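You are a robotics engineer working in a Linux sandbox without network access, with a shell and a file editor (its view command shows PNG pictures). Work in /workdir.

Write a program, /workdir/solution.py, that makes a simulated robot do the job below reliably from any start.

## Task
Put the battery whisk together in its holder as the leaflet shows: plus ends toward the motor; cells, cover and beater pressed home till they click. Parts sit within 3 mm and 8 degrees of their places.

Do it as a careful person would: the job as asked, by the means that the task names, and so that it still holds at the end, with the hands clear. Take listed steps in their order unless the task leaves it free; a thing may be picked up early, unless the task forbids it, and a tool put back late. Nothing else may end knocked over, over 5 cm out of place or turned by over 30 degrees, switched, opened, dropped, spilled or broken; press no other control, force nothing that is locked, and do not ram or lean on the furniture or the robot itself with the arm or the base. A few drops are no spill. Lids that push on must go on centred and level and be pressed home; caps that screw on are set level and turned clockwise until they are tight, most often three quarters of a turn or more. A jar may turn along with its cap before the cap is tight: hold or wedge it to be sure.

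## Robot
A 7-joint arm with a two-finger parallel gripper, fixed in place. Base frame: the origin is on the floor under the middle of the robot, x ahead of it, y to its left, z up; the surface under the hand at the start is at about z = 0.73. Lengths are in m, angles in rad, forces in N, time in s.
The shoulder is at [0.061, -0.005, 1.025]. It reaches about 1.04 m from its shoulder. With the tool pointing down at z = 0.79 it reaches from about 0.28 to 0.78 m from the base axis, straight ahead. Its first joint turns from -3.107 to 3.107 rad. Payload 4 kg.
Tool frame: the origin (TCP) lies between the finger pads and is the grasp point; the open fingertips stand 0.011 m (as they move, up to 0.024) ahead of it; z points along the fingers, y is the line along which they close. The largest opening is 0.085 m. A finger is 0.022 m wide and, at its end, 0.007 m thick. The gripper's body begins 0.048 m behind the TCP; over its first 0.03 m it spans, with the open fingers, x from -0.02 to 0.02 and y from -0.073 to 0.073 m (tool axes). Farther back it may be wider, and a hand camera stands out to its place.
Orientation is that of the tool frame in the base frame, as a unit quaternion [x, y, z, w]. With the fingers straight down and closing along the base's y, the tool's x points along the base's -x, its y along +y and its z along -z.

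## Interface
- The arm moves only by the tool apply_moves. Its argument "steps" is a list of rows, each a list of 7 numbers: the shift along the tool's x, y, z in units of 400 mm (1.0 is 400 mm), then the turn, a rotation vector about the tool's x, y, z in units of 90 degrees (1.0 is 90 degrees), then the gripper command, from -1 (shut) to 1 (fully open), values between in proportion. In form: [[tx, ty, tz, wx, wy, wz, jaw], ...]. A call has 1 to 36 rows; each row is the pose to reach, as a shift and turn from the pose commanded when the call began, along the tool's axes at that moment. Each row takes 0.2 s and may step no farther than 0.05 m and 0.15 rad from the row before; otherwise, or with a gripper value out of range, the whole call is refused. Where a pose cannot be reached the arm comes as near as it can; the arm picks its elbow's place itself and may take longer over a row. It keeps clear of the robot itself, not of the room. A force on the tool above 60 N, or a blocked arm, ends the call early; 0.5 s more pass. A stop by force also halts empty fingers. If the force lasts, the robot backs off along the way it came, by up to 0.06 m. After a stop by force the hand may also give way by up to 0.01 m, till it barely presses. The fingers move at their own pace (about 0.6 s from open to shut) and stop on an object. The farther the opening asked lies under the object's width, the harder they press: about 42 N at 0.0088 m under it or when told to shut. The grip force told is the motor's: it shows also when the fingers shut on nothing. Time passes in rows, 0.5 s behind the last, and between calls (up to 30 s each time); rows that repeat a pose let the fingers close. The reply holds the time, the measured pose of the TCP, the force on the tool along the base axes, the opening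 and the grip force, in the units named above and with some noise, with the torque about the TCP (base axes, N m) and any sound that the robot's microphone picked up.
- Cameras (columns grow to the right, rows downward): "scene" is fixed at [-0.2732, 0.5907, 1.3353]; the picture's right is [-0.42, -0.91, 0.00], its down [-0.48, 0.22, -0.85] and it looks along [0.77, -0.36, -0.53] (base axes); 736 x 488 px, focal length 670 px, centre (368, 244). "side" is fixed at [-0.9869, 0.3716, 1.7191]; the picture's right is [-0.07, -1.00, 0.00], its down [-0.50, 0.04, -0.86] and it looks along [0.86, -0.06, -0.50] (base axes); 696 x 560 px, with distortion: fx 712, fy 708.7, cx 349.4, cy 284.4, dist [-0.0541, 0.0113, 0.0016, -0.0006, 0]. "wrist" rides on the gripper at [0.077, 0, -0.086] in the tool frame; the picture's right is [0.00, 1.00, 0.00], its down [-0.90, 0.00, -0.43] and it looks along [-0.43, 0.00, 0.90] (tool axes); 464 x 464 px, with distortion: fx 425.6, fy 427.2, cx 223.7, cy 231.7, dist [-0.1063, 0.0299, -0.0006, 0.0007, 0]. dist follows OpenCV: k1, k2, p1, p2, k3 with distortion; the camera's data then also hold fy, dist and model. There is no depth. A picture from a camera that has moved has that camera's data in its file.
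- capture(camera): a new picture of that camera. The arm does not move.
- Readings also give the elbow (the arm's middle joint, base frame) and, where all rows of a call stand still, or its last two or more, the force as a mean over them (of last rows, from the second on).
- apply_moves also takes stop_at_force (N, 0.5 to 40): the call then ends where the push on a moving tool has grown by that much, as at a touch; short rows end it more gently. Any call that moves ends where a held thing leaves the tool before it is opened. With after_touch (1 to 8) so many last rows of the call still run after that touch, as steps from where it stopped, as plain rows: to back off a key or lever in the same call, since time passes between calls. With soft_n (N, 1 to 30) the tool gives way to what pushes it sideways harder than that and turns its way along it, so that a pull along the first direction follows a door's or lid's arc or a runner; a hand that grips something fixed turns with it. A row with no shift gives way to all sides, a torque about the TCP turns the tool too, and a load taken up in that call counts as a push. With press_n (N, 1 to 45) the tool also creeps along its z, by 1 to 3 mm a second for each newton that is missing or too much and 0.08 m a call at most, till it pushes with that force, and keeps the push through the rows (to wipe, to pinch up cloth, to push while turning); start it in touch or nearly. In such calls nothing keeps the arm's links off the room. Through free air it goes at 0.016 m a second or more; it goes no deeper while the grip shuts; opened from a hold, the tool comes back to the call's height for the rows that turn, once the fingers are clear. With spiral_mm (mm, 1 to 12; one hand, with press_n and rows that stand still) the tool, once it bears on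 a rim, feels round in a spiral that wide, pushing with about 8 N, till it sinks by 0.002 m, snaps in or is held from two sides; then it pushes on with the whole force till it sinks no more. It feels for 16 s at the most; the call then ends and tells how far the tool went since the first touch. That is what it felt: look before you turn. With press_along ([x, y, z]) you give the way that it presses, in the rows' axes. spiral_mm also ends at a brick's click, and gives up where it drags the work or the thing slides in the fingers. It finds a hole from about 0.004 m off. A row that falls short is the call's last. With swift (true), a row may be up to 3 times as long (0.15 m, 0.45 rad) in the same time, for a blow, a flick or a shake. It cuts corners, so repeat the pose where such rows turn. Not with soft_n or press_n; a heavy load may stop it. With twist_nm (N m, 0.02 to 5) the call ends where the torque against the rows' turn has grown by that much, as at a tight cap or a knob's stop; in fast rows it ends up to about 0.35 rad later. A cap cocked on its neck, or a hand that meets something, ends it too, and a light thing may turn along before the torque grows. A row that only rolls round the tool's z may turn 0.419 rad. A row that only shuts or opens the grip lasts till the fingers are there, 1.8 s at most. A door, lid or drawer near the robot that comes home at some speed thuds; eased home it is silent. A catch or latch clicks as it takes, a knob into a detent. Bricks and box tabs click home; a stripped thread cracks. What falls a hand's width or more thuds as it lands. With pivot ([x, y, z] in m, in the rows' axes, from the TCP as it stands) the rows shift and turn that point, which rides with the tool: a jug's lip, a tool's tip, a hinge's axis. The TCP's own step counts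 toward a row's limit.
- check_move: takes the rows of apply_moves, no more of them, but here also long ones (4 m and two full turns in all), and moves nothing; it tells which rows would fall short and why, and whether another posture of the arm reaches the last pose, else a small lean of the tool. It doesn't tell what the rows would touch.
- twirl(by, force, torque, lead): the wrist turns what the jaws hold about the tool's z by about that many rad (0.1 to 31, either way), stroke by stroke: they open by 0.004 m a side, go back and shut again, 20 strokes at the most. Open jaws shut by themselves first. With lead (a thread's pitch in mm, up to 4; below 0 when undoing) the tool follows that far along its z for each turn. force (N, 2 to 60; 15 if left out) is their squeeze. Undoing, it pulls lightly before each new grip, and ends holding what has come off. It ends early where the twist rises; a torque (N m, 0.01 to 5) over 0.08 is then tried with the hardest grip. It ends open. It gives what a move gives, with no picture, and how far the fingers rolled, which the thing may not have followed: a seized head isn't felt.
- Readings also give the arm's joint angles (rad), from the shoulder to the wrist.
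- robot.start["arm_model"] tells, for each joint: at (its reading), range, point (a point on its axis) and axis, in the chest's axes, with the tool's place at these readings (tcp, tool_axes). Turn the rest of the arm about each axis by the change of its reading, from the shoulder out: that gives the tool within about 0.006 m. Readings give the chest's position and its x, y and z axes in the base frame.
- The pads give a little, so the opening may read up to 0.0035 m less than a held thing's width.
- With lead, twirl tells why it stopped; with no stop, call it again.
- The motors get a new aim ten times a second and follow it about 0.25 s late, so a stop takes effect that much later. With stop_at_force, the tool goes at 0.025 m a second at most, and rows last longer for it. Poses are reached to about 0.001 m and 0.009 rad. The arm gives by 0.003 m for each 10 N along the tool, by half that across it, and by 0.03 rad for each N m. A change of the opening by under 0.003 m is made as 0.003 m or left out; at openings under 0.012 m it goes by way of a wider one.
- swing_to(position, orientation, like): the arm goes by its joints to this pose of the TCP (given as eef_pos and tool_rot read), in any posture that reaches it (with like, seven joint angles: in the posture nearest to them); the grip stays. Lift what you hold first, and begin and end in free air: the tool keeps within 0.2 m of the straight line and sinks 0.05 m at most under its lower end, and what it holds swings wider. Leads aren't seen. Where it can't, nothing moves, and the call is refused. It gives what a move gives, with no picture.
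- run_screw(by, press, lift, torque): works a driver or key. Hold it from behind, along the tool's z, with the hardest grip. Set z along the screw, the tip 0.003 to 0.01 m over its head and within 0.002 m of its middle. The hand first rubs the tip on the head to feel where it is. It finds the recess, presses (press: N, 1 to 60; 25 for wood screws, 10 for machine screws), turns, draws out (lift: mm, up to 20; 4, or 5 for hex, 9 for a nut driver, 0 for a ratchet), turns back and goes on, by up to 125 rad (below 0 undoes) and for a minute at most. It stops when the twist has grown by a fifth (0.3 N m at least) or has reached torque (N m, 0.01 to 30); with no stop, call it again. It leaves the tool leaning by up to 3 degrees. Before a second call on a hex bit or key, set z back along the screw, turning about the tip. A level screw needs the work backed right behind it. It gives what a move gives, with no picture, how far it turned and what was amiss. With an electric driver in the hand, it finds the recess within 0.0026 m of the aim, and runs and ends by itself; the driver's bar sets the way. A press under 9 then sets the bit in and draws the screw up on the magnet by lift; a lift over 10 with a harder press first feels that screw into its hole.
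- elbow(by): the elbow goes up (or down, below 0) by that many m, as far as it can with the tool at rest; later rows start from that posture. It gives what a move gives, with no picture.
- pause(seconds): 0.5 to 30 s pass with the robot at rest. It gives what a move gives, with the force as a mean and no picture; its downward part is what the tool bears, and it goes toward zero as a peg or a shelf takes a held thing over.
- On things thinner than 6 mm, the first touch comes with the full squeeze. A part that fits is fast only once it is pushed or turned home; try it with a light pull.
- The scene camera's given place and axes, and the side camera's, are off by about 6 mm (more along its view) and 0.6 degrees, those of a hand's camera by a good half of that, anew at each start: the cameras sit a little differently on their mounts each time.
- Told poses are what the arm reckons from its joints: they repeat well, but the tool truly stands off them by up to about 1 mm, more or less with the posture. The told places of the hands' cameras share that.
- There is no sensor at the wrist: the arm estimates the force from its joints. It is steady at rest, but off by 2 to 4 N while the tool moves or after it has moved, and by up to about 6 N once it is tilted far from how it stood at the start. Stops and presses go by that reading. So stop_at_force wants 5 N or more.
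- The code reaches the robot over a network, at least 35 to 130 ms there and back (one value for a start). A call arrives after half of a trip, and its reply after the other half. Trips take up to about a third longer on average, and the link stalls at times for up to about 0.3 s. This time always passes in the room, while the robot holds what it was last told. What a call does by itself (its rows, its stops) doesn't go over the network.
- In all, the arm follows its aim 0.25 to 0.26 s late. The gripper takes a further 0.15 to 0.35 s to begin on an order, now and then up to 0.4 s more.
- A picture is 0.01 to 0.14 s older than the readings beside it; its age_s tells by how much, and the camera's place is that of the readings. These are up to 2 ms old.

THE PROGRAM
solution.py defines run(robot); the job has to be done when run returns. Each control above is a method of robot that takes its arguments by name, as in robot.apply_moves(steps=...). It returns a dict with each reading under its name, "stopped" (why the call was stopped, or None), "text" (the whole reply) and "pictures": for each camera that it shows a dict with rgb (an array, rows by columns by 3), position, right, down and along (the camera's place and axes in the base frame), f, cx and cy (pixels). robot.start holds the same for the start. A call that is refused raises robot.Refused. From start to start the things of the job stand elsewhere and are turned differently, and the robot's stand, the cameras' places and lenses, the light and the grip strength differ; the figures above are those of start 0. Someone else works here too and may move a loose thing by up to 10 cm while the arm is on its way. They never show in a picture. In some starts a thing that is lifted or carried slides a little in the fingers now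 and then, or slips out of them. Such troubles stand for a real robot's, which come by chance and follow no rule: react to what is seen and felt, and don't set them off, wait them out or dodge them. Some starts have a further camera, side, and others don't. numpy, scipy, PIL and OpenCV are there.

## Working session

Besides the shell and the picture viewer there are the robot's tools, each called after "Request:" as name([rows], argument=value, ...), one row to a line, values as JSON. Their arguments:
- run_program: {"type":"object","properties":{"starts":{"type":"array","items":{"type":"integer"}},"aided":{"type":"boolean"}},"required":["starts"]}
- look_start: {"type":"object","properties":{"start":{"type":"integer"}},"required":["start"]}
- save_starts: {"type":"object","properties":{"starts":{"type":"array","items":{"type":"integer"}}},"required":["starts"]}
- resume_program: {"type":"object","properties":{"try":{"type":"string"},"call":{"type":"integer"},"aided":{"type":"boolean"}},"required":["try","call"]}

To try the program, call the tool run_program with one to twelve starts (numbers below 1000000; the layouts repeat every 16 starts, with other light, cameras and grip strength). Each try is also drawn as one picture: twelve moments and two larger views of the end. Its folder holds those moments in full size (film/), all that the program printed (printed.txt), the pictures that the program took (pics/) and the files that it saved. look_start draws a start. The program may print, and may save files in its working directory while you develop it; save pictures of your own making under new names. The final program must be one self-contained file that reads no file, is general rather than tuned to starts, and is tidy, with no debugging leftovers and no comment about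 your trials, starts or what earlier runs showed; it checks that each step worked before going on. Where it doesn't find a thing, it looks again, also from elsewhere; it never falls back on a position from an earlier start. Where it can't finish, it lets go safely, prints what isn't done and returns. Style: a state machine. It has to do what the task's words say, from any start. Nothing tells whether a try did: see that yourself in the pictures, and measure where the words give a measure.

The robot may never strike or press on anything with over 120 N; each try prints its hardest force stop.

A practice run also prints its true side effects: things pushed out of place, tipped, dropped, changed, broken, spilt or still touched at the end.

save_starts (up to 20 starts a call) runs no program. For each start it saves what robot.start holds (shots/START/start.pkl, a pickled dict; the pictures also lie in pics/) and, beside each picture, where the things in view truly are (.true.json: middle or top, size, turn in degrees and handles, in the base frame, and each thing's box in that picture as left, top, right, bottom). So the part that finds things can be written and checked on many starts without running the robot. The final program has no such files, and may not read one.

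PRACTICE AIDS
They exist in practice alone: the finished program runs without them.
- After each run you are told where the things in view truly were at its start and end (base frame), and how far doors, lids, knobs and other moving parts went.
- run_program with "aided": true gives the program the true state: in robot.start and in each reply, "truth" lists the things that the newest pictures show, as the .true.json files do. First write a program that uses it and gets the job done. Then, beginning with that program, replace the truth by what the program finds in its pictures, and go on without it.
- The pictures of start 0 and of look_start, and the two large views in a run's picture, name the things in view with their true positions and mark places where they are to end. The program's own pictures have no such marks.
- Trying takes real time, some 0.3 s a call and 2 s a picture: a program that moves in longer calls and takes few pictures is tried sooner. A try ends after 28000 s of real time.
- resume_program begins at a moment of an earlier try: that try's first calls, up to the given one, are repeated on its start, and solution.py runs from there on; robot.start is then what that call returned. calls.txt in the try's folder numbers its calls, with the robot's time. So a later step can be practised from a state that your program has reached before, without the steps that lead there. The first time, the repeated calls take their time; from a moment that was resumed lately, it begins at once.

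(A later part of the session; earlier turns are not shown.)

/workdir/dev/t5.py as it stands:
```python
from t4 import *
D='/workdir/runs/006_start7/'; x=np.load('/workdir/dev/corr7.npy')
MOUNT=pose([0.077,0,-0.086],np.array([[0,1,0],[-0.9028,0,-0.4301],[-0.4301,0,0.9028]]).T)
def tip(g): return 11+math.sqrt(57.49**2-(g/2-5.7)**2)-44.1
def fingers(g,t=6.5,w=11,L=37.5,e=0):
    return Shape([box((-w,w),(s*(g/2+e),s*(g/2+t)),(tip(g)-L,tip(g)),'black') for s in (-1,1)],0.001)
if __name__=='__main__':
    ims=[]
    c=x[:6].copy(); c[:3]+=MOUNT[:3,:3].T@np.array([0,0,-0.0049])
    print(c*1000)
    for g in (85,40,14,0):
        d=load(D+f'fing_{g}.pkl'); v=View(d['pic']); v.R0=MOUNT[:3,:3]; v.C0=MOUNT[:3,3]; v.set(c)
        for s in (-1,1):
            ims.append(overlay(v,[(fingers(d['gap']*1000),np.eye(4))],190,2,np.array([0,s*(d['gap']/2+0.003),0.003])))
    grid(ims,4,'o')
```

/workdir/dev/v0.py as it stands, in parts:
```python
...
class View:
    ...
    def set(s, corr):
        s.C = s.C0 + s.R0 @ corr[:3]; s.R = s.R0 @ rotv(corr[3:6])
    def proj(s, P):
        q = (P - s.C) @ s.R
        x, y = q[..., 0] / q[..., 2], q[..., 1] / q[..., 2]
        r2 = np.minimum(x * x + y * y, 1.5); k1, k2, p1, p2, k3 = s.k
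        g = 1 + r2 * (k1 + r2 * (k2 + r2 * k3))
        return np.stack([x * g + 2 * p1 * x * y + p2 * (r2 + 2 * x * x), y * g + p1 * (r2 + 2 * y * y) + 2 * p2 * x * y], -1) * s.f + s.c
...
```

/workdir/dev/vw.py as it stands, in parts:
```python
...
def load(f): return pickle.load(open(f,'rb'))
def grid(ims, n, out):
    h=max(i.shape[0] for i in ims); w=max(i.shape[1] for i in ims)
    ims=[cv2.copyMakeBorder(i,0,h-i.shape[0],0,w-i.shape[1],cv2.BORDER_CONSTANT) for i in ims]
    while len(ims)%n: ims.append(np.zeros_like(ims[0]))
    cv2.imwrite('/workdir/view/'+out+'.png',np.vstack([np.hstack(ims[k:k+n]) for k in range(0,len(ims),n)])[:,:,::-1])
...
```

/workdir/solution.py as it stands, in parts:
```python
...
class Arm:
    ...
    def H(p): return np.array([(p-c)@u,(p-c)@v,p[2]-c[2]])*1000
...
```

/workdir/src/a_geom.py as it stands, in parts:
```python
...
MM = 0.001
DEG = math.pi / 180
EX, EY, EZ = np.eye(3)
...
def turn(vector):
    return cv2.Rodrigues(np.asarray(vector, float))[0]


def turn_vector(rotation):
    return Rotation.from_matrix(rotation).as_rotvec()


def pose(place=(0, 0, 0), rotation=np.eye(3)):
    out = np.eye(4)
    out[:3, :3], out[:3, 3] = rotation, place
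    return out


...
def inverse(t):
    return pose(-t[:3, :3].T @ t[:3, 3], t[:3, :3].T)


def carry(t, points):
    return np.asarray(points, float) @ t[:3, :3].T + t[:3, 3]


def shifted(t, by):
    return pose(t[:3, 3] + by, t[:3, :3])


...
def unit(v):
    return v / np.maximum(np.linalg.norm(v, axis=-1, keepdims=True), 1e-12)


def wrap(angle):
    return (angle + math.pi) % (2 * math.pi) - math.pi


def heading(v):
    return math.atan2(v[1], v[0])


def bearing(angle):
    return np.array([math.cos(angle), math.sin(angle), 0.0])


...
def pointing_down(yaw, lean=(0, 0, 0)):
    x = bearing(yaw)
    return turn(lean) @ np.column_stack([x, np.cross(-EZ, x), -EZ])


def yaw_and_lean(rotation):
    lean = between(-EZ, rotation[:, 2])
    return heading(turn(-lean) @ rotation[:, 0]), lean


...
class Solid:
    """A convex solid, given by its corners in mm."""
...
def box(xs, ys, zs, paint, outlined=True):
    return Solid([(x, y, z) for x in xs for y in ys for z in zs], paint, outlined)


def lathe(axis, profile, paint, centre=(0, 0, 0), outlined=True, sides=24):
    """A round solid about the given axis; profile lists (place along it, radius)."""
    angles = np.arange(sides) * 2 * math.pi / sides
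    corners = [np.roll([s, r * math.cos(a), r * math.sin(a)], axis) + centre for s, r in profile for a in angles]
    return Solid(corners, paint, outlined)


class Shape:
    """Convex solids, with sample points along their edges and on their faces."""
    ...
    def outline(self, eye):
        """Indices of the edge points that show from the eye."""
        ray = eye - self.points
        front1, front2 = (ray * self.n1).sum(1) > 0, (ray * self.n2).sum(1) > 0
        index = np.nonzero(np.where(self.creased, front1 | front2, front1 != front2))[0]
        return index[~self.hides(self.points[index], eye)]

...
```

View /workdir/view/o.png

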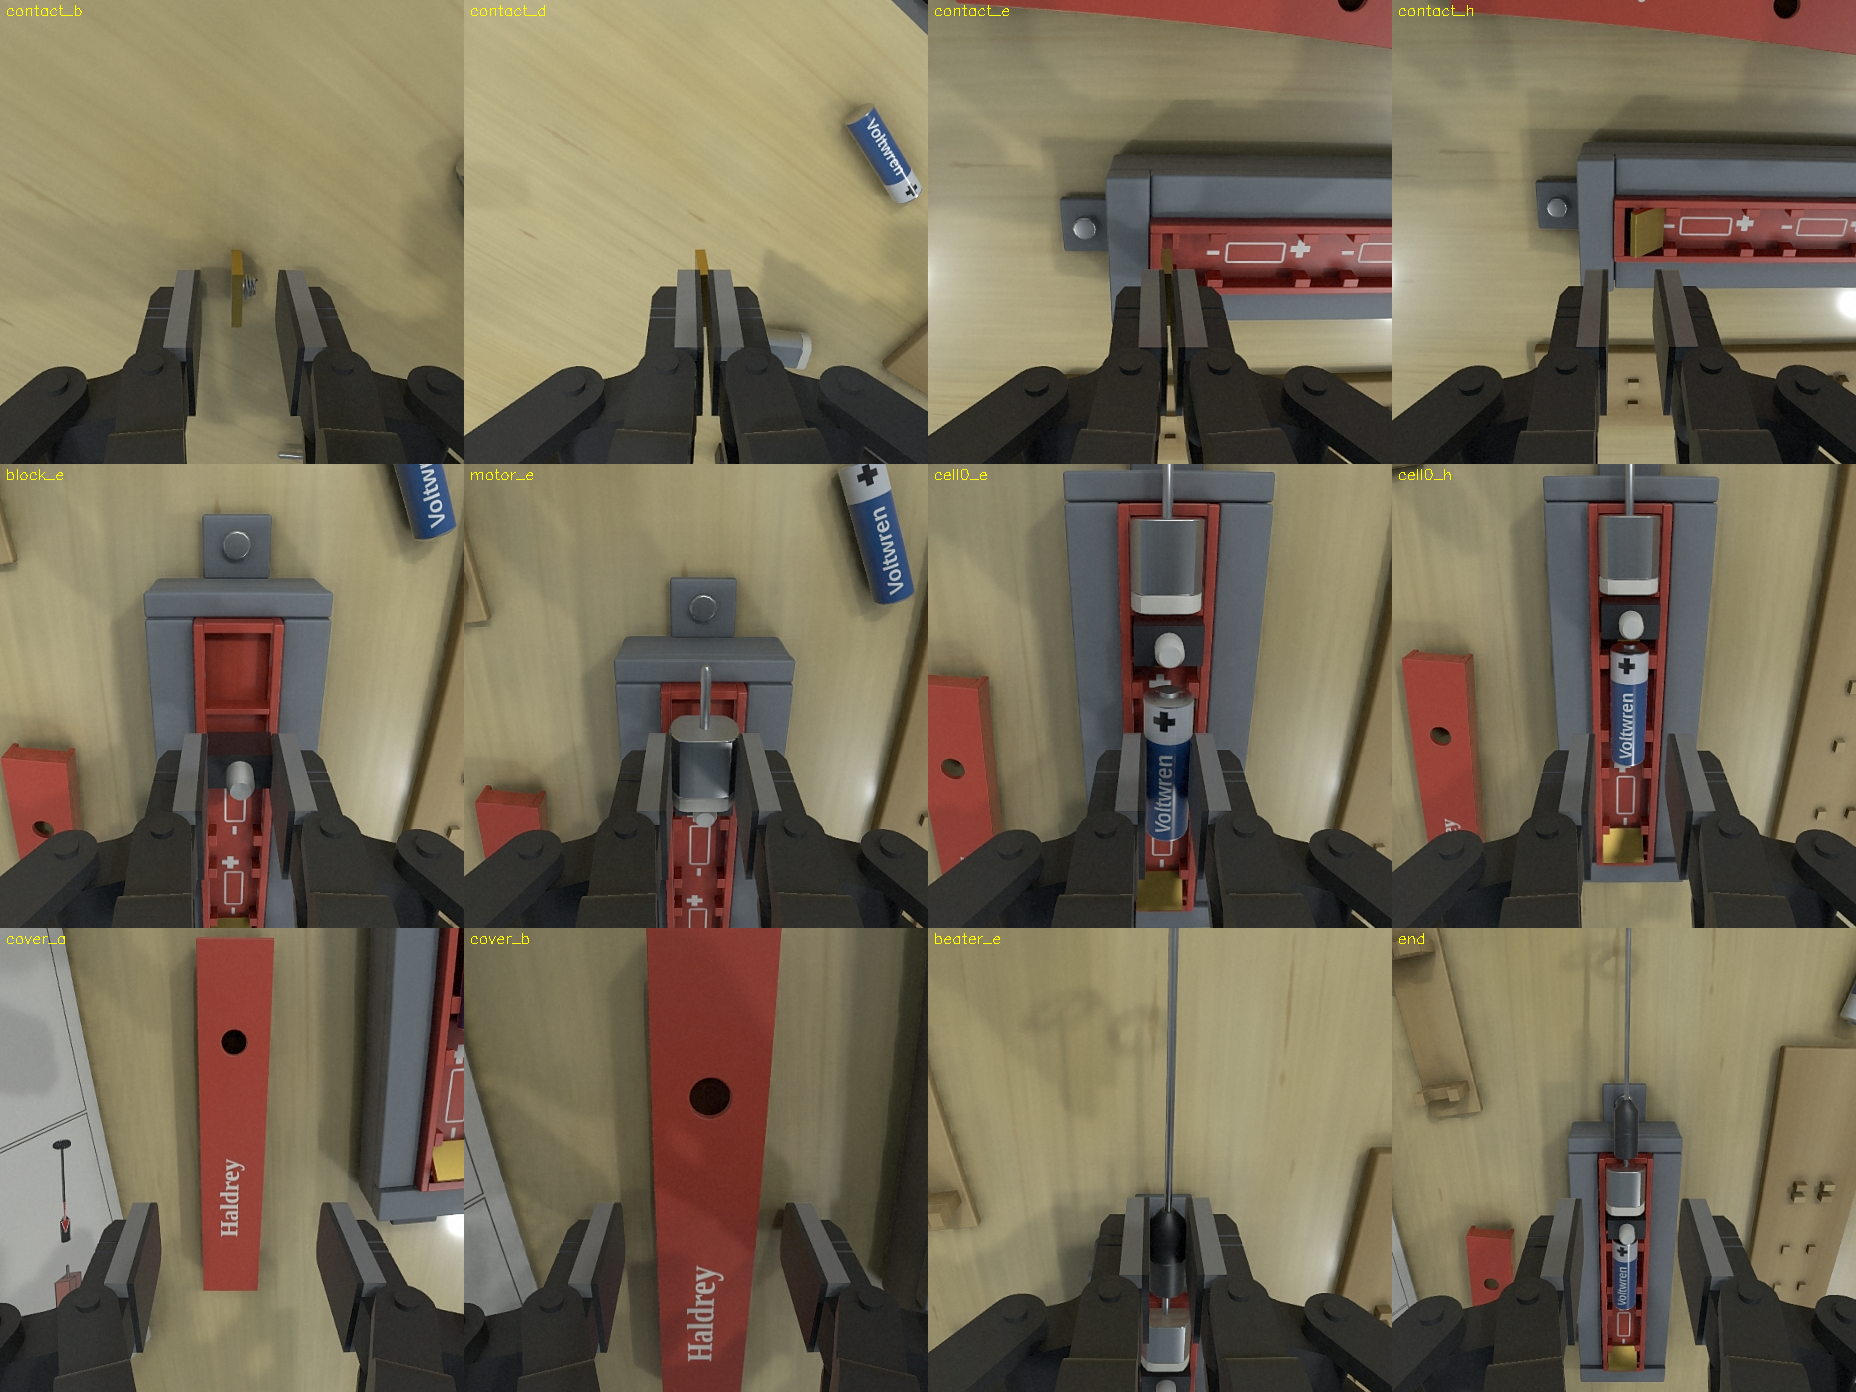

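```bash
cd /workdir && cat runs/008_start7/calls.txt | head -12; cat start0/pics/000_wrist.json; ls runs/008_start7/pics | head; python3 - <<'EOF'
import pickle
d=pickle.load(open('shots/3/start.pkl','rb'))
print({k:(v if k not in('pictures','text') else '') for k,v in d.items()})
print({k:v for k,v in d['pictures']['wrist'].items() if k!='rgb'})
print({k:v for k,v in d['pictures']['scene'].items() if k!='rgb'})
EOF
grep -n "OOR\|STOP" runs/00*/printed.txt | cut -c1-400 | head
```

```text
1 0.1 s capture
2 1.7 s apply_moves
3 9.5 s apply_moves
4 10.6 s apply_moves
5 10.7 s capture
6 12.1 s apply_moves
7 13.5 s apply_moves
8 13.6 s capture
9 16.0 s apply_moves
10 16.2 s capture
11 17.8 s apply_moves
12 17.9 s capture
{"position": [0.4123, 0.2396, 1.0756], "right": [-0.0011, 1.0, 0.0004], "down": [0.9031, 0.0008, 0.4294], "along": [0.4294, 0.0009, -0.9031], "f": 425.6, "cx": 223.7, "cy": 231.7, "fy": 427.2, "dist": [-0.1063, 0.0299, -0.0006, 0.0007, 0], "model": "radial", "age_s": 0.034}000_scene.json
000_scene.png
000_side.json
000_side.png
000_wrist.json
000_wrist.png
001_scene.json
001_scene.png
006_wrist.json
006_wrist.png
{'stopped': None, 'text': '', 't': 0.0, 'eef_pos': [0.4319, 0.203, 1.0365], 'tool_rot': [0.001, 1.0, 0.001, 0.0], 'ft_force': [0.0, 0.0, 0.0], 'moment': [0.0, 0.0, 0.0], 'finger_gap': 0.0851, 'finger_force': 0.2, 'joint angles': [0.024, 0.363, -0.668, 1.529, 0.227, 1.33, 2.424], 'elbow': [0.2062, -0.0031, 1.42], 'chest position': [-0.0001, 0.0001, 1.0248], 'chest axes': [[1.0, 0.0, 0.0], [0.0, 1.0, 0.0], [0.0, 0.0, 1.0]], 'pictures': '', 'arm_model': {'at': [0.02531, 0.36268, -0.66811, 1.52804, 0.22672, 1.32907, 2.42444], 'range': [[-3.05433, 3.05433], [-2.19911, 2.19911], [-3.05433, 3.05433], [0.03491, 2.53073], [-3.05433, 3.05433], [-2.04204, 2.04204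], [-3.05433, 3.05433]], 'point': [[0.06, 0.0, -0.1284], [0.0601, -0.0054, 0.0], [0.1349, -0.0099, 0.1967], [0.2057, -0.0031, 0.3948], [0.3546, 0.1348, 0.3465], [0.4321, 0.2024, 0.3212], [0.4319, 0.2029, 0.1538]], 'axis': [[0.0, 0.0, 1.0], [-0.0253, 0.9997, 0.0], [-0.3547, -0.009, -0.9349], [-0.5989, 0.7701, 0.2198], [-0.7325, -0.6377, 0.2384], [-0.6563, 0.7545, 0.0016], [0.0003, -0.0019, 1.0]], 'slides': [False, False, False, False, False, False, False], 'tcp': [0.4318, 0.2031, 0.0117], 'tool_axes': [[-1.0, 0.0013, 0.0003], [0.0013, 1.0, 0.0019], [-0.0003, 0.0019, -1.0]]}}
{'position': array([0.355 , 0.2045, 1.1222]), 'right': array([0.0019, 1.    , 0.0035]), 'down': array([ 0.9026, -0.0033,  0.4304]), 'along': array([ 0.4304,  0.0023, -0.9026]), 'f': 425.6, 'cx': 223.7, 'cy': 231.7, 'fy': 427.2, 'dist': array([-0.1063,  0.0299, -0.0006,  0.0007,  0.    ]), 'model': 'radial', 'age_s': 0.036}
{'position': array([-0.1997,  0.4532,  1.384 ]), 'right': array([-0.2897, -0.9571,  0.    ]), 'down': array([-0.5375,  0.1627, -0.8274]), 'along': array([ 0.7919, -0.2397, -0.5616]), 'f': 670.4, 'cx': 368.0, 'cy': 244.0, 'age_s': 0.09}
runs/004_start0/printed.txt:1:OOR ['out of reach, approached as far as the arm can: row 8 (row 8: joint 4 at its end (1 is at the shoulder); short by 0.011 m and 0.0 rad)']
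runs/004_start0/printed.txt:4:OOR ['out of reach, approached as far as the arm can: row 2 (row 2: joint 7 at its end (1 is at the shoulder); short by 0.023 m and 0.0 rad)']
runs/005_start7/printed.txt:65:OOR ['out of reach, approached as far as the arm can: row 2 (row 2: joint 4 at its end (1 is at the shoulder); short by 0.03 m and 0.0 rad)']
runs/006_start7/printed.txt:52:OOR ['out of reach, approached as far as the arm can: row 15 (row 15: joint 4, 6 at its end (1 is at the shoulder); short by 0.002 m and 0.122 rad)']
runs/006_start7/printed.txt:53:OOR ['out of reach, approached as far as the arm can: row 2 (row 2: joint 4, 6 at its end (1 is at the shoulder); short by 0.029 m and 0.052 rad)']
runs/006_start7/printed.txt:55:OOR ['out of reach, approached as far as the arm can: row 1 (row 1: joint 4, 6 at its end (1 is at the shoulder); short by 0.012 m and 0.017 rad)']
runs/006_start7/printed.txt:59:OOR ['out of reach, approached as far as the arm can: row 14 (row 14: joint 6 at its end (1 is at the shoulder); short by 0.005 m and 0.087 rad)']
runs/006_start7/printed.txt:60:OOR ['out of reach, approached as far as the arm can: row 2 (row 2: joint 3, 4, 6 at its end (1 is at the shoulder); short by 0.017 m and 0.07 rad)']
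runs/007_start7/printed.txt:7:STOP stopped in row 4: the held thing left the tool; the commanded pose is now the measured one
runs/008_start7/printed.txt:124:STOP stopped in row 4: the held thing left the tool; the commanded pose is now the measured one
```

```bash
cd /workdir && tail -32 runs/006_start7/printed.txt | cut -c1-170; sed -n '30,75p' runs/005_start7/printed.txt | cut -c1-150
```

```text
[0.6612 0.24   0.82  ] [0.6612, 0.2403, 0.8201] [-2.1, -0.8, -0.3]
[0.661 0.24  0.82 ] [0.6612, 0.2403, 0.8201] [-2.2, -0.9, -0.5]
[0.6608 0.24   0.82  ] [0.6612, 0.2403, 0.8201] [-2.4, -1.1, -0.4]
[0.6606 0.24   0.82  ] [0.6602, 0.2401, 0.8202] [-2.0, -0.3, -0.3]
[0.6604 0.24   0.82  ] [0.6601, 0.2401, 0.82] [-1.9, -0.5, -0.3]
[0.6602 0.24   0.82  ] [0.6601, 0.2401, 0.8201] [-2.0, -0.4, -0.4]
[0.66 0.24 0.82] [0.6602, 0.24, 0.8201] [-1.8, -0.4, -0.3]
spring contact -10 [0.5727 0.1556 0.785 ] [0.377, 0.967, 0.499, 1.353, -0.749, 1.227, -0.607]
spring contact 80 [0.5764 0.1767 0.785 ] [0.504, 1.091, 0.332, 0.99, -0.19, 1.433, 0.37]
spring contact 170 [0.5553 0.1804 0.785 ] [0.637, 0.812, 0.14, 1.625, 0.382, 0.724, 1.347]
spring contact 260 [0.5516 0.1593 0.785 ] [0.745, 0.799, 0.763, 1.979, -1.396, 0.649, -1.548]
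motor -10 [0.5507 0.2456 0.785 ] [0.538, 0.958, 0.492, 1.374, -0.791, 1.178, -0.742]
motor 80 [0.5544 0.2667 0.785 ] [0.63, 1.14, 0.33, 0.869, -0.237, 1.517, 0.23]
motor 170 [0.5333 0.2704 0.785 ] [0.794, 0.871, 0.143, 1.482, 0.318, 0.853, 1.264]
motor 260 [0.5296 0.2493 0.785 ] [0.991, 0.834, 0.82, 1.946, -1.391, 0.63, -1.787]
beater -10 [0.6081 0.4122 0.7916] [0.641, 1.222, 0.532, 0.698, -0.852, 1.435, -1.19]
beater 215 [0.5845 0.4272 0.7916] [0.904, 0.988, 0.194, 1.178, 0.18, 0.799, 2.04]
beater 170 [0.5908 0.4369 0.7916] [0.913, 1.25, 0.311, 0.578, 0.051, 1.401, 1.372]
beater 260 [0.5871 0.4159 0.7916] [0.562, 0.911, -0.216, 1.389, 0.387, 0.529, 2.784]
switch block -10 [0.5817 0.3396 0.785 ] [0.637, 1.086, 0.541, 1.079, -0.853, 1.295, -0.948]
OOR ['out of reach, approached as far as the arm can: row 15 (row 15: joint 4, 6 at its end (1 is at the shoulder); short by 0.002 m and 0.122 rad)']
OOR ['out of reach, approached as far as the arm can: row 2 (row 2: joint 4, 6 at its end (1 is at the shoulder); short by 0.029 m and 0.052 rad)']
switch block 80 [0.5854 0.3607 0.785 ] [0.625, 1.442, 1.546, 0.026, -1.552, 2.018, -0.04]
OOR ['out of reach, approached as far as the arm can: row 1 (row 1: joint 4, 6 at its end (1 is at the shoulder); short by 0.012 m and 0.017 rad)']
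switch block 170 [0.5643 0.3644 0.785 ] [1.271, 1.456, 1.566, 1.089, -1.143, 1.477, 1.988]
switch block 260 [0.5606 0.3433 0.785 ] [0.501, 0.808, -0.159, 1.651, 0.332, 0.354, 2.864]
whisk shell -10 [0.47   0.4007 0.8299] [0.888, 0.885, 0.565, 1.386, -0.857, 1.176, -1.023]
OOR ['out of reach, approached as far as the arm can: row 14 (row 14: joint 6 at its end (1 is at the shoulder); short by 0.005 m and 0.087 rad)']
OOR ['out of reach, approached as far as the arm can: row 2 (row 2: joint 3, 4, 6 at its end (1 is at the shoulder); short by 0.017 m and 0.07 rad)']
whisk shell 80 [0.4833 0.476  0.8299] [0.822, 1.395, 1.358, 0.021, -1.443, 2.047, -0.29]
whisk shell 170 [0.408  0.4893 0.8299] [1.545, 1.34, 1.47, 1.0, -0.976, 1.59, 1.639]
whisk shell 260 [0.3947 0.414  0.8299] [1.141, 0.614, 0.265, 1.887, -0.106, 0.326, 2.897]
230 [-0.0002 -0.0004 -0.0003] [-0.0001  0.002   0.0008] [0.801, 0.906, -0.284, 1.218, 0.257, 1.054, 2.121]
230 [-0.0007 -0.0006  0.0003] [0.0019 0.0021 0.0008] [0.618, 0.89, -0.304, 1.257, 0.272, 1.035, 2.276]
-50 [-0.0001 -0.0001 -0.0002] [ 0.0028 -0.0001  0.001 ] [1.297, 0.853, 0.939, 1.325, -0.688, 1.295, -2.004]
-50 [-0.0004 -0.0003 -0.0006] [-0.0042  0.0016  0.001 ] [1.353, 1.012, 0.869, 1.241, -0.761, 1.22, -2.129]
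-50 [-0.0004 -0.0002  0.0003] [0.0001 0.0028 0.001 ] [1.196, 0.995, 0.873, 1.283, -0.761, 1.203, -1.946]
spring contact -40 [0.5607 0.2062 0.8073] [0.826, 0.916, 0.805, 1.491, -0.716, 1.052, -1.332]
spring contact 20 [0.5292 0.1842 0.8073] [0.714, 0.784, 0.562, 1.634, -0.51, 0.876, -0.387]
spring contact 90 [0.5369 0.1409 0.8073] [0.436, 0.724, 0.239, 1.649, -0.218, 0.796, 0.684]
spring contact 160 [0.5802 0.1332 0.8073] [0.201, 0.794, -0.082, 1.485, 0.079, 0.869, 1.698]
spring contact 220 [0.6022 0.1647 0.8073] [0.11, 0.88, -0.346, 1.354, 0.325, 0.965, 2.529]
switch block -40 [0.5697 0.3902 0.8113] [0.939, 1.075, 0.73, 1.018, -0.665, 1.257, -1.784]
switch block 20 [0.5382 0.3682 0.8113] [0.899, 0.951, 0.518, 1.208, -0.473, 1.101, -0.785]
switch block 90 [0.5459 0.3249 0.8113] [0.705, 0.881, 0.23, 1.285, -0.209, 1.005, 0.344]
switch block 160 [0.5892 0.3172 0.8113] [0.497, 0.949, -0.089, 1.122, 0.084, 1.077, 1.421]
switch block 220 [0.6112 0.3487 0.8113] [0.447, 1.058, -0.305, 0.92, 0.286, 1.201, 2.349]
motor -40 [0.5387 0.2962 0.8073] [0.937, 0.929, 0.738, 1.405, -0.665, 1.063, -1.56]
motor 20 [0.5072 0.2742 0.8073] [0.833, 0.803, 0.485, 1.55, -0.442, 0.904, -0.628]
motor 90 [0.5149 0.2309 0.8073] [0.567, 0.742, 0.166, 1.6, -0.155, 0.813, 0.45]
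motor 160 [0.5582 0.2232 0.8073] [0.321, 0.819, -0.173, 1.445, 0.162, 0.897, 1.466]
motor 220 [0.5802 0.2547 0.8073] [0.237, 0.918, -0.424, 1.297, 0.398, 1.011, 2.328]
cell -40 [0.4857 0.3492 0.8063] [1.079, 0.906, 0.728, 1.459, -0.656, 1.028, -1.684]
cell 20 [0.4542 0.3272 0.8063] [0.965, 0.775, 0.452, 1.602, -0.412, 0.862, -0.789]
cell 90 [0.4619 0.2839 0.8063] [0.691, 0.712, 0.124, 1.67, -0.113, 0.77, 0.271]
cell 160 [0.5052 0.2762 0.8063] [0.435, 0.778, -0.199, 1.541, 0.19, 0.841, 1.302]
cell 220 [0.5272 0.3077 0.8063] [0.337, 0.887, -0.454, 1.389, 0.429, 0.965, 2.162]
whisk cover -40 [0.4575 0.5806 0.8461] [1.08, 1.19, 0.518, 0.499, -0.476, 1.508, -2.32]
whisk cover 20 [0.434  0.5641 0.8461] [1.105, 1.082, 0.393, 0.735, -0.353, 1.372, -1.274]
whisk cover 90 [0.4397 0.5317 0.8461] [1.014, 0.997, 0.169, 0.895, -0.148, 1.258, -0.091]
whisk cover 160 [0.4721 0.526  0.8461] [0.874, 1.045, -0.093, 0.787, 0.082, 1.312, 1.068]
whisk cover 220 [0.4886 0.5495 0.8461] [0.843, 1.161, -0.271, 0.557, 0.251, 1.44, 2.07]
beater -40 [0.6245 0.4316 0.8601] [0.702, 1.218, 0.311, 0.356, -0.288, 1.583, -2.075]
beater 20 [0.601  0.4151 0.8601] [0.712, 1.079, 0.206, 0.668, -0.182, 1.405, -1.019]
beater 90 [0.6067 0.3827 0.8601] [0.602, 1.031, -0.023, 0.773, 0.023, 1.34, 0.168]
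beater 160 [0.6391 0.377  0.8601] [0.518, 1.131, -0.232, 0.574, 0.211, 1.45, 1.361]
beater 220 [0.6556 0.4005 0.8601] [0.564, 1.299, -0.332, 0.195, 0.323, 1.656, 2.429]
OOR ['out of reach, approached as far as the arm can: row 2 (row 2: joint 4 at its end (1 is at the shoulder); short by 0.03 m and 0.0 rad)']
[0.5029 0.0249 1.011 ]
```

```bash
cd /workdir && cat > dev/t9.py <<'EOF'
from t4 import *
from t5 import tip, MOUNT
def hand(g):
    z=tip(g); h=g/2; S=[]
    for s in (-1,1):
        S+=[box((-11,11),(s*h,s*(h+6.6)),(z-37.5,z),'a'),
            Solid([(x,s*(h+y),z-d) for x in (-9,9) for y,d in ((6,12),(11,12),(15,20),(20,42),(26,55),(0,55))],'b'),
            Solid([(x,s*y,zz) for x in (-20,20) for y,zz in ((h+3,z-42),(h+24,z-42),(h*0.5+52,z-72),(h*0.3+60,-85),(0,-85))],'c')]
    return Shape(S,0.001)
c=np.load('/workdir/dev/corr7_0.npy')
ims=[]
for g in (85,60,40,28,14,0):
    d=load(f'/workdir/runs/006_start7/fing_{g}.pkl'); v=View(d['pic']); v.R0=MOUNT[:3,:3]; v.C0=MOUNT[:3,3]; v.set(c)
    sh=hand(d['gap']*1000); kk=1.7
    im=up(gam(v.rgb[220:],0.5),kk).copy()
    for p in v.proj(sh.points[sh.outline(v.C)]):
        q=((p-[0,220]+0.5)*kk-0.5)
        if np.abs(q).max()<2000: cv2.circle(im,(int(q[0]*16),int(q[1]*16)),12,(0,255,0),-1,cv2.LINE_AA,4)
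    ims.append(im)
grid(ims,2,'o')
EOF
./py dev/t9.py
```

```text
(no output)
```

View /workdir/view/o.png

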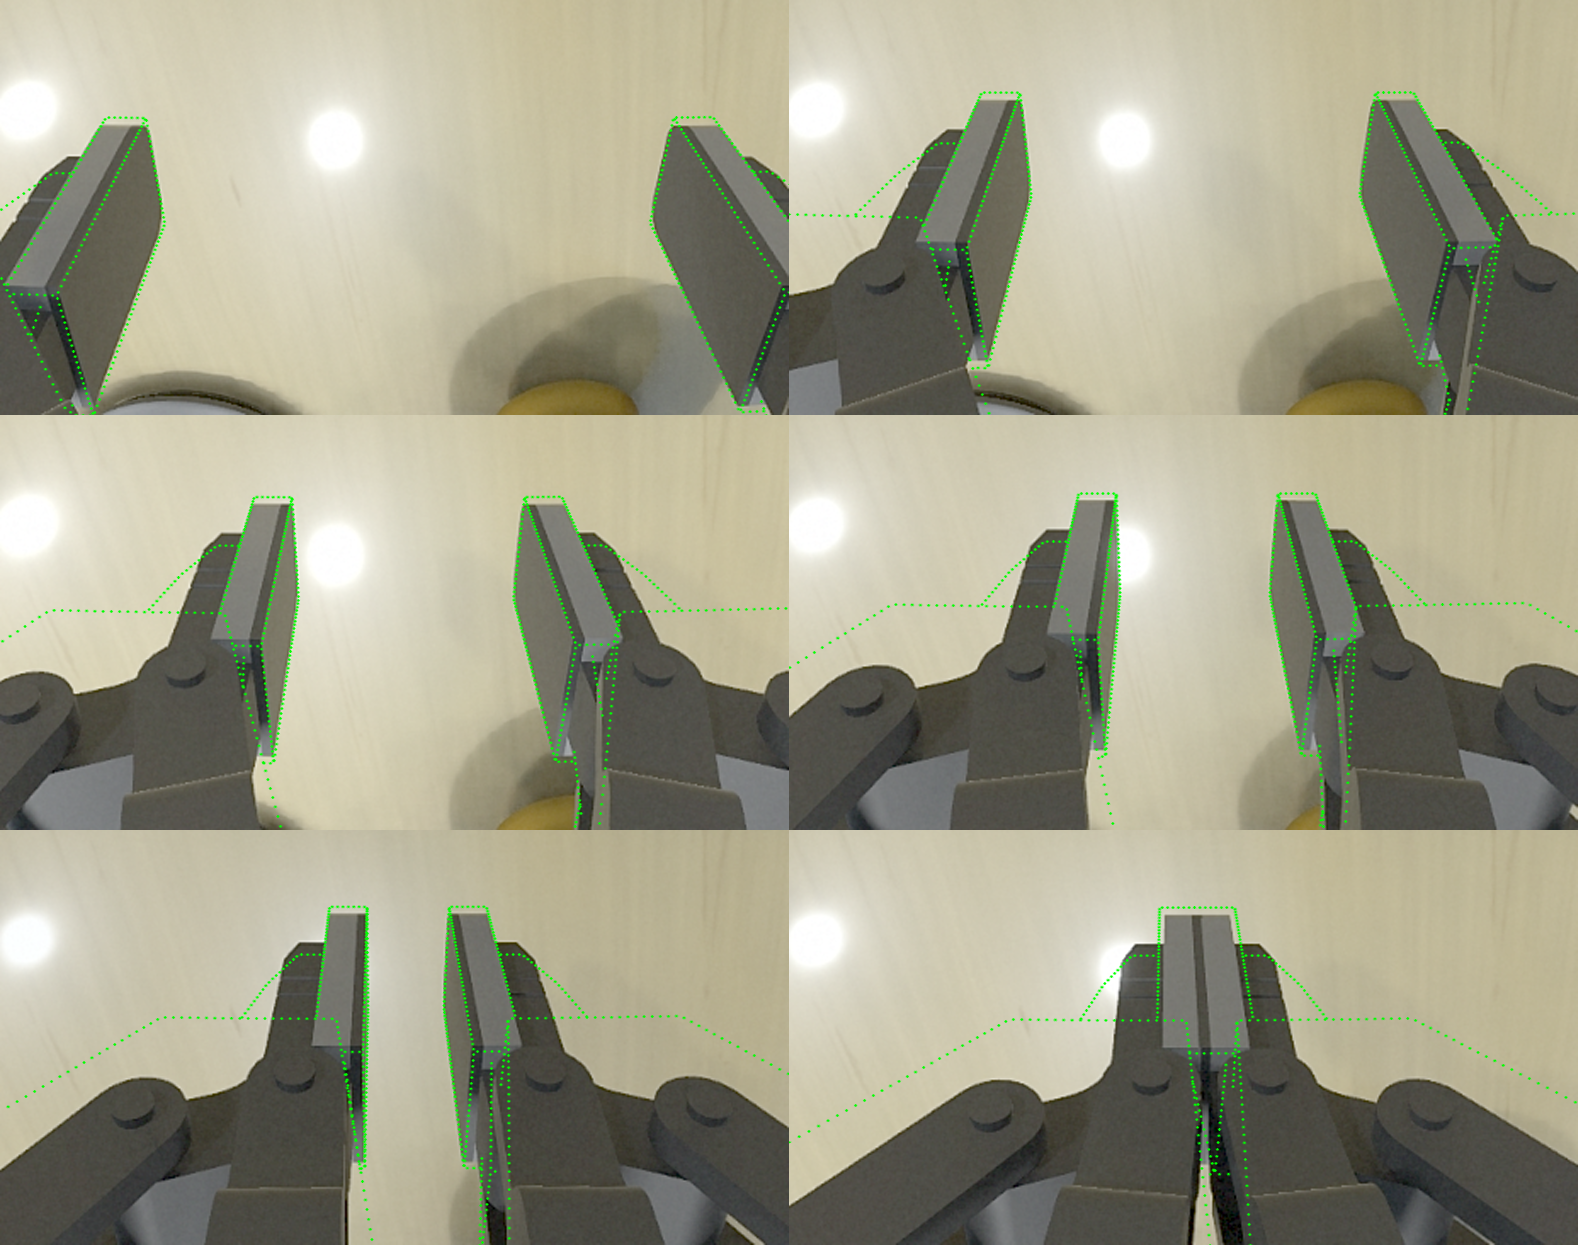

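```bash
cd /workdir && cat > src/b_models.py <<'EOF'


# ------------------------------------------------------- the hand and the kit
# Sizes are in mm. The holder's frame lies in the middle of the shell's floor,
# x toward the motor and z up. A seated part's frame is parallel to it.

FLOOR = 26 * MM
FULL_GAP = 85 * MM
PAD_HALF = 11 * MM
CAMERA_MOUNT = pose([0.077, 0, -0.086], turn(EY * -25.47 * DEG) @ turn(EZ * 90 * DEG))


def tip_length(gap):
    """How far the fingertips stand ahead of the TCP at this opening."""
    return (math.sqrt(57.49 ** 2 - (gap / MM / 2 - 5.7) ** 2) - 32.9) * MM


def pad_solids(gap, chamfer=(0, 0)):
    tip, half = tip_length(gap) / MM, gap / MM / 2
    rim = [(11, tip - 37.5), (11, tip - chamfer[1]), (11 - chamfer[0], tip)]
    return [Solid([(sx * x, sy * y, z) for x, z in rim for sx in (-1, 1) for y in (half, half + 6.6)], 'hand')
            for sy in (-1, 1)]


def linkage_solids(gap):
    tip, half = tip_length(gap) / MM, gap / MM / 2
    back = [(6, 8), (10, 8), (12.5, 12), (16, 30), (26, 55), (2, 55)]
    knuckle = [(half + 3, tip - 42), (half + 24, tip - 42), (half / 2 + 52, tip - 72), (half * 0.3 + 60, -85),
               (half * 0.3, -85)]
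    return [solid for s in (-1, 1) for solid in (
        Solid([(x, s * (half + y), tip - d) for x in (-9, 9) for y, d in back], 'hand'),
        Solid([(x, s * y, z) for x in (-20, 20) for y, z in knuckle], 'hand'))]


def wrist_solids():
    camera = np.array([(x, y, z) for x in (-15, 15) for y in (-15, 15) for z in (-28, 0)])
    return [lathe(2, [(-75, 30), (-85, 38), (-140, 45), (-360, 55)], 'hand', sides=10),
            Solid(carry(CAMERA_MOUNT, camera * MM) / MM, 'hand'),
            box((-58, -38), (-19, 19), (-135, -90), 'hand'),
            box((40, 85), (-50, 50), (-175, -140), 'hand')]


def holder_solids():
    solids = [box((-81.2, 81.2), (-10.9, 10.9), (-3, 0), 'red'),
              box((34.4, 35.2), (-4, 4), (0, 10.8), 'brass', False),
              box((-96, -81.7), (-29.8, 29.8), (-26, 4.5), 'grey'),
              box((81.7, 89.4), (-29.8, 29.8), (-26, 0.5), 'grey'),
              box((-118, 111), (-12, 12), (-26, -22), 'grey', False)]
    for xs, top in (((-81.2, -77.2), 6.5), ((35.2, 37.3), 6.5), ((50.15, 52.25), 6.5), ((78.2, 81.2), 5.5)):
        solids.append(box(xs, (-10.9, 10.9), (0, top), 'red'))
    for s in (-1, 1):
        solids += [box((-81.2, 81.2), (s * 10.9, s * 13.9), (-3, 6.5), 'red'),
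                   box((-73.55, -71.5), (s * 5, s * 10.9), (0, 6.5), 'red'),
                   box((-81.7, 81.7), (s * 14.3, s * 29.8), (-26, 1.7), 'grey')]
        solids += [box((x - 2.8, x + 2.8), (s * 7.45, s * 10.9), (0, 6.5), 'red') for x in (-57.8, -25.3, -6.9, 25.6)]
    for x in (-42.6, 8.3):
        marks = [((-10, 10), (3.35, 4.3)), ((-10, 10), (-4.3, -3.35)), ((10.15, 11.15), (-3, 3)),
                 ((-11.15, -10.15), (-3, 3)), ((-17.95, -13.25), (-0.85, 0.85)), ((13, 20.4), (0.2, 3)),
                 ((15.3, 18.1), (-2.1, 5.3))]
        solids += [box(np.add(xs, x), ys, (0, 0.1), 'white') for xs, ys in marks]
    return solids


def motor_solids():
    angles = np.radians([a + b for a in (0, 180) for b in np.linspace(-48.6, 48.6, 7)])
    section = [(10 * math.cos(a), 10 * math.sin(a)) for a in angles]
    return [Solid([(x, y, z) for x in (-12.5, -7.5) for y, z in section], 'white'),
            Solid([(x, y, z) for x in (-7.5, 12.5) for y, z in section], 'steel'),
            lathe(0, [(12.5, 1.2), (31.5, 1.2)], 'steel', sides=12)]


def cover_solids():
    return [box((-81, 81), (-14, 14), (5.5, 8), 'red'),
            box((-81, 81), (11, 14), (-8, 5.5), 'red'), box((-81, 81), (-14, -11), (-8, 5.5), 'red'),
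            box((-81, -78), (-11, 11), (-8, 5.5), 'red'), box((78, 81), (-11, 11), (-2, 5.5), 'red'),
            lathe(2, [(7.95, 4.75), (8.05, 4.75)], 'black', (43.7, 0, 0))]
EOF
cat > src/d_arm.py <<'EOF'


# ------------------------------------------------------------------- the arm

class Arm:
    """Moves the tool by absolute poses and keeps the last readings."""

    def __init__(self, robot):
        self.robot = robot
        model = robot.start['arm_model']
        points = np.array(model['point'])
        self.shoulder = np.array(robot.start['chest position']) + points[1] @ np.array(robot.start['chest axes'])
        self.upper, self.fore, self.hand = (np.linalg.norm(a - b) for a, b in (
            (points[3], points[1]), (points[5], points[3]), (np.array(model['tcp']), points[5])))
        self.reply = robot.start
        self.offset = np.zeros(3)
        self.aim = self.tool
        self.opening = FULL_GAP
        self.sounds = []

    @property
    def tool(self):
        return pose(self.reply['eef_pos'] + self.offset, Rotation.from_quat(self.reply['tool_rot']).as_matrix())

    @property
    def gap(self):
        return self.reply['finger_gap']

    @property
    def force(self):
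        return np.array(self.reply['ft_force'])

    def look(self):
        """A picture from the wrist. Its camera's place also ties the readings to the pictures' frame."""
        picture = self.robot.capture(camera='wrist')['pictures']['wrist']
        change = (camera_pose(picture) @ inverse(CAMERA_MOUNT))[:3, 3] - self.tool[:3, 3]
        self.offset, self.aim = self.offset + change, shifted(self.aim, change)
        return picture

    def wrist(self, tool):
        return tool[:3, 3] - self.hand * tool[:3, 2] - self.shoulder

    def strain(self, tool):
        """Zero where the arm stands at ease, one at the end of its reach or of its wrist's bend."""
        wrist = self.wrist(tool)
        far, longest = np.linalg.norm(wrist), self.upper + self.fore
        if not 0.28 < far < longest:
            return 9.0
        dip = math.acos((self.fore ** 2 + far ** 2 - self.upper ** 2) / (2 * self.fore * far))
        forearm = turn(np.cross(EZ, bearing(heading(wrist))) * dip) @ wrist / far
        bend = math.acos(forearm @ tool[:3, 2])
        return max(0.0, (far - longest + 0.06) / 0.05, (0.38 - far) / 0.08, (bend - 1.6) / 0.3, 0.6 - bend * 2)

    def roll(self, tool):
        """The last joint's angle, roughly, with the elbow upright."""
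        return wrap(yaw_and_lean(tool[:3, :3])[0] - heading(self.wrist(tool)))

    def roll_now(self):
        joints, roll = self.reply['joint angles'], self.roll(self.aim)
        rough = joints[6] + joints[4] * math.cos(joints[5])
        return rough + wrap(roll - rough)

    def route(self, start, goal, pace):
        """Poses on the straight way, turning the way round that the last joint allows."""
        (yaw0, lean0), (yaw1, lean1) = yaw_and_lean(start[:3, :3]), yaw_and_lean(goal[:3, :3])
        swing, now = wrap(yaw1 - yaw0), self.roll_now()
        sweep = wrap(heading(self.wrist(goal)) - heading(self.wrist(start)))
        end = now + wrap(self.roll(start) - now) + swing - sweep
        if abs(end) > math.pi + (0.2 if abs(swing) < 0.3 else 0):
            swing -= math.copysign(2 * math.pi, end)
        shift = goal[:3, 3] - start[:3, 3]
        count = max(1, math.ceil(np.linalg.norm(shift) / pace),
                    math.ceil((abs(swing) + np.linalg.norm(lean1 - lean0)) / 0.14))
        return [pose(start[:3, 3] + shift * k, pointing_down(yaw0 + swing * k, lean0 + (lean1 - lean0) * k))
                for k in np.arange(1, count + 1) / count]

    def follow(self, poses, **options):
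        """Runs through the poses; tells whether the last one was reached."""
        for first in range(0, len(poses), 36):
            part, back = poses[first:first + 36], inverse(self.aim)
            rows = [[*((back @ p)[:3, 3] / 0.4), *(turn_vector((back @ p)[:3, :3]) / (math.pi / 2)),
                     2 * self.opening / FULL_GAP - 1] for p in part]
            self.reply = self.robot.apply_moves(steps=np.round(rows, 7).tolist(), **options)
            self.sounds += [self.reply['heard']] if 'heard' in self.reply else []
            if self.reply['stopped'] or 'out of reach' in self.reply['text']:
                self.aim = self.tool
                return False
            self.aim = part[-1]
        return True

    def go(self, *goals, pace=45 * MM, **options):
        poses = [self.aim]
        for goal in goals:
            poses += self.route(poses[-1], goal, pace)
        return self.follow(poses[1:] + poses[-1:], **options)

    def rise(self, height, pace=20 * MM):
        return self.go(shifted(self.aim, height * EZ), pace=pace)

    def set_gap(self, opening):
        self.opening = float(np.clip(opening, 0, FULL_GAP))
        return self.follow([self.aim] * 3)

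    def lift_elbow(self):
        self.reply = self.robot.elbow(by=0.3)
        self.aim = self.tool
EOF
cat > src/c0_camera.py <<'EOF'


# ------------------------------------------------------------------- pictures

def camera_pose(picture):
    u, _, v = np.linalg.svd(np.column_stack([picture['right'], picture['down'], picture['along']]))
    return pose(picture['position'], u @ v)
EOF
cat > dev/e7.py <<'EOF'

import pickle
def view_pose(arm, target, yaw, distance, lean=np.zeros(3)):
    out = unit((target - arm.shoulder) * [1, 1, 0])
    for extra in np.arange(0, 50, 5) * DEG:
        R = pointing_down(yaw, lean + np.cross(out, EZ) * extra)
        ray = R @ CAMERA_MOUNT[:3, :3] @ unit(np.array([0, -0.12, 1]))
        T = pose(target - ray * distance - R @ CAMERA_MOUNT[:3, 3], R)
        if arm.strain(T) < 0.65: break
    return T
def run(robot):
    a = Arm(robot); shots = []; seen = {}
    def note(truth):
        for t in truth: seen[(t['name'], tuple(t['centre']))] = t
    def snap(tag):
        o = robot.capture(camera='wrist'); note(o['truth'])
        shots.append(dict(tag=tag, pic=o['pictures']['wrist'], truth=o['truth'], gap=a.gap, p=a.reply['eef_pos'], j=a.reply['joint angles']))
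    def to(T, level=0.0):
        z = max(level, T[2, 3], a.aim[2, 3])
        ok = a.go(shifted(a.aim, EZ * (z - a.aim[2, 3])), shifted(T, EZ * (z - T[2, 3])), T)
        if not ok: print('short', a.reply['text'][:300]); a.lift_elbow(); print(a.go(T))
        print(round(a.strain(T), 2), round(a.roll(T), 2), a.reply['joint angles'])
    note(robot.start['truth'])
    g = lambda n: [t for k, t in seen.items() if k[0] == n]
    if not g('whisk shell'):
        c = np.mean([t['centre'] for t in seen.values() if t['name'] in ('motor', 'whisk cover', 'cell')], 0)
        to(view_pose(a, c, heading(c), 0.4)); snap('find')
    sh = g('whisk shell')[0]; H = pose([*sh['centre'][:2], 0.756], turn(EZ * sh['yaw'] * DEG)); yaw = sh['yaw'] * DEG
    for u, v in ((-0.2, 0.02), (-0.2, -0.17), (0.05, -0.17), (0.3, -0.17), (0.3, 0.02), (0.05, 0.02)):
        t = carry(H, [u, v, -FLOOR]); y = yaw + math.pi / 2
        to(view_pose(a, t, y, 0.36, np.cross(bearing(y), EZ) * 22 * DEG)); snap('survey')
    a.set_gap(0.05)
    out = heading(H[:3, 3] - a.shoulder)
    for dy, d in ((-95, 0.2), (-30, 0.17), (30, 0.2), (95, 0.17)):
        to(view_pose(a, H[:3, 3], out + dy * DEG, d)); snap('holder')
    a.set_gap(FULL_GAP)
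    for name in ('spring contact', 'switch block', 'motor', 'cell', 'whisk cover', 'beater'):
        for t in g(name)[:2 if name == 'cell' else 1]:
            c = np.array(t['centre']); out = heading(c - a.shoulder)
            if name == 'beater': c = c - 0.03 * bearing(yaw)
            first = 1 if a.roll_now() > 0 else -1
            for dy in (first * 60, -first * 60):
                to(view_pose(a, c, out + dy * DEG, 0.24 if name in ('whisk cover', 'beater') else 0.19), 0.82); snap(name)
    pickle.dump(dict(shots=shots, start={k: v for k, v in robot.start.items()}), open('data.pkl', 'wb'))
    a.rise(0.05)
EOF
cat src/a_geom.py src/b_models.py src/c0_camera.py src/d_arm.py dev/e7.py > solution.py; python3 -c "
exec(open('solution.py').read()); print(CAMERA_MOUNT.round(4))"
```

```text
[[ 0.     -0.9028 -0.43    0.077 ]
 [ 1.      0.      0.      0.    ]
 [ 0.     -0.43    0.9028 -0.086 ]
 [ 0.      0.      0.      1.    ]]
```

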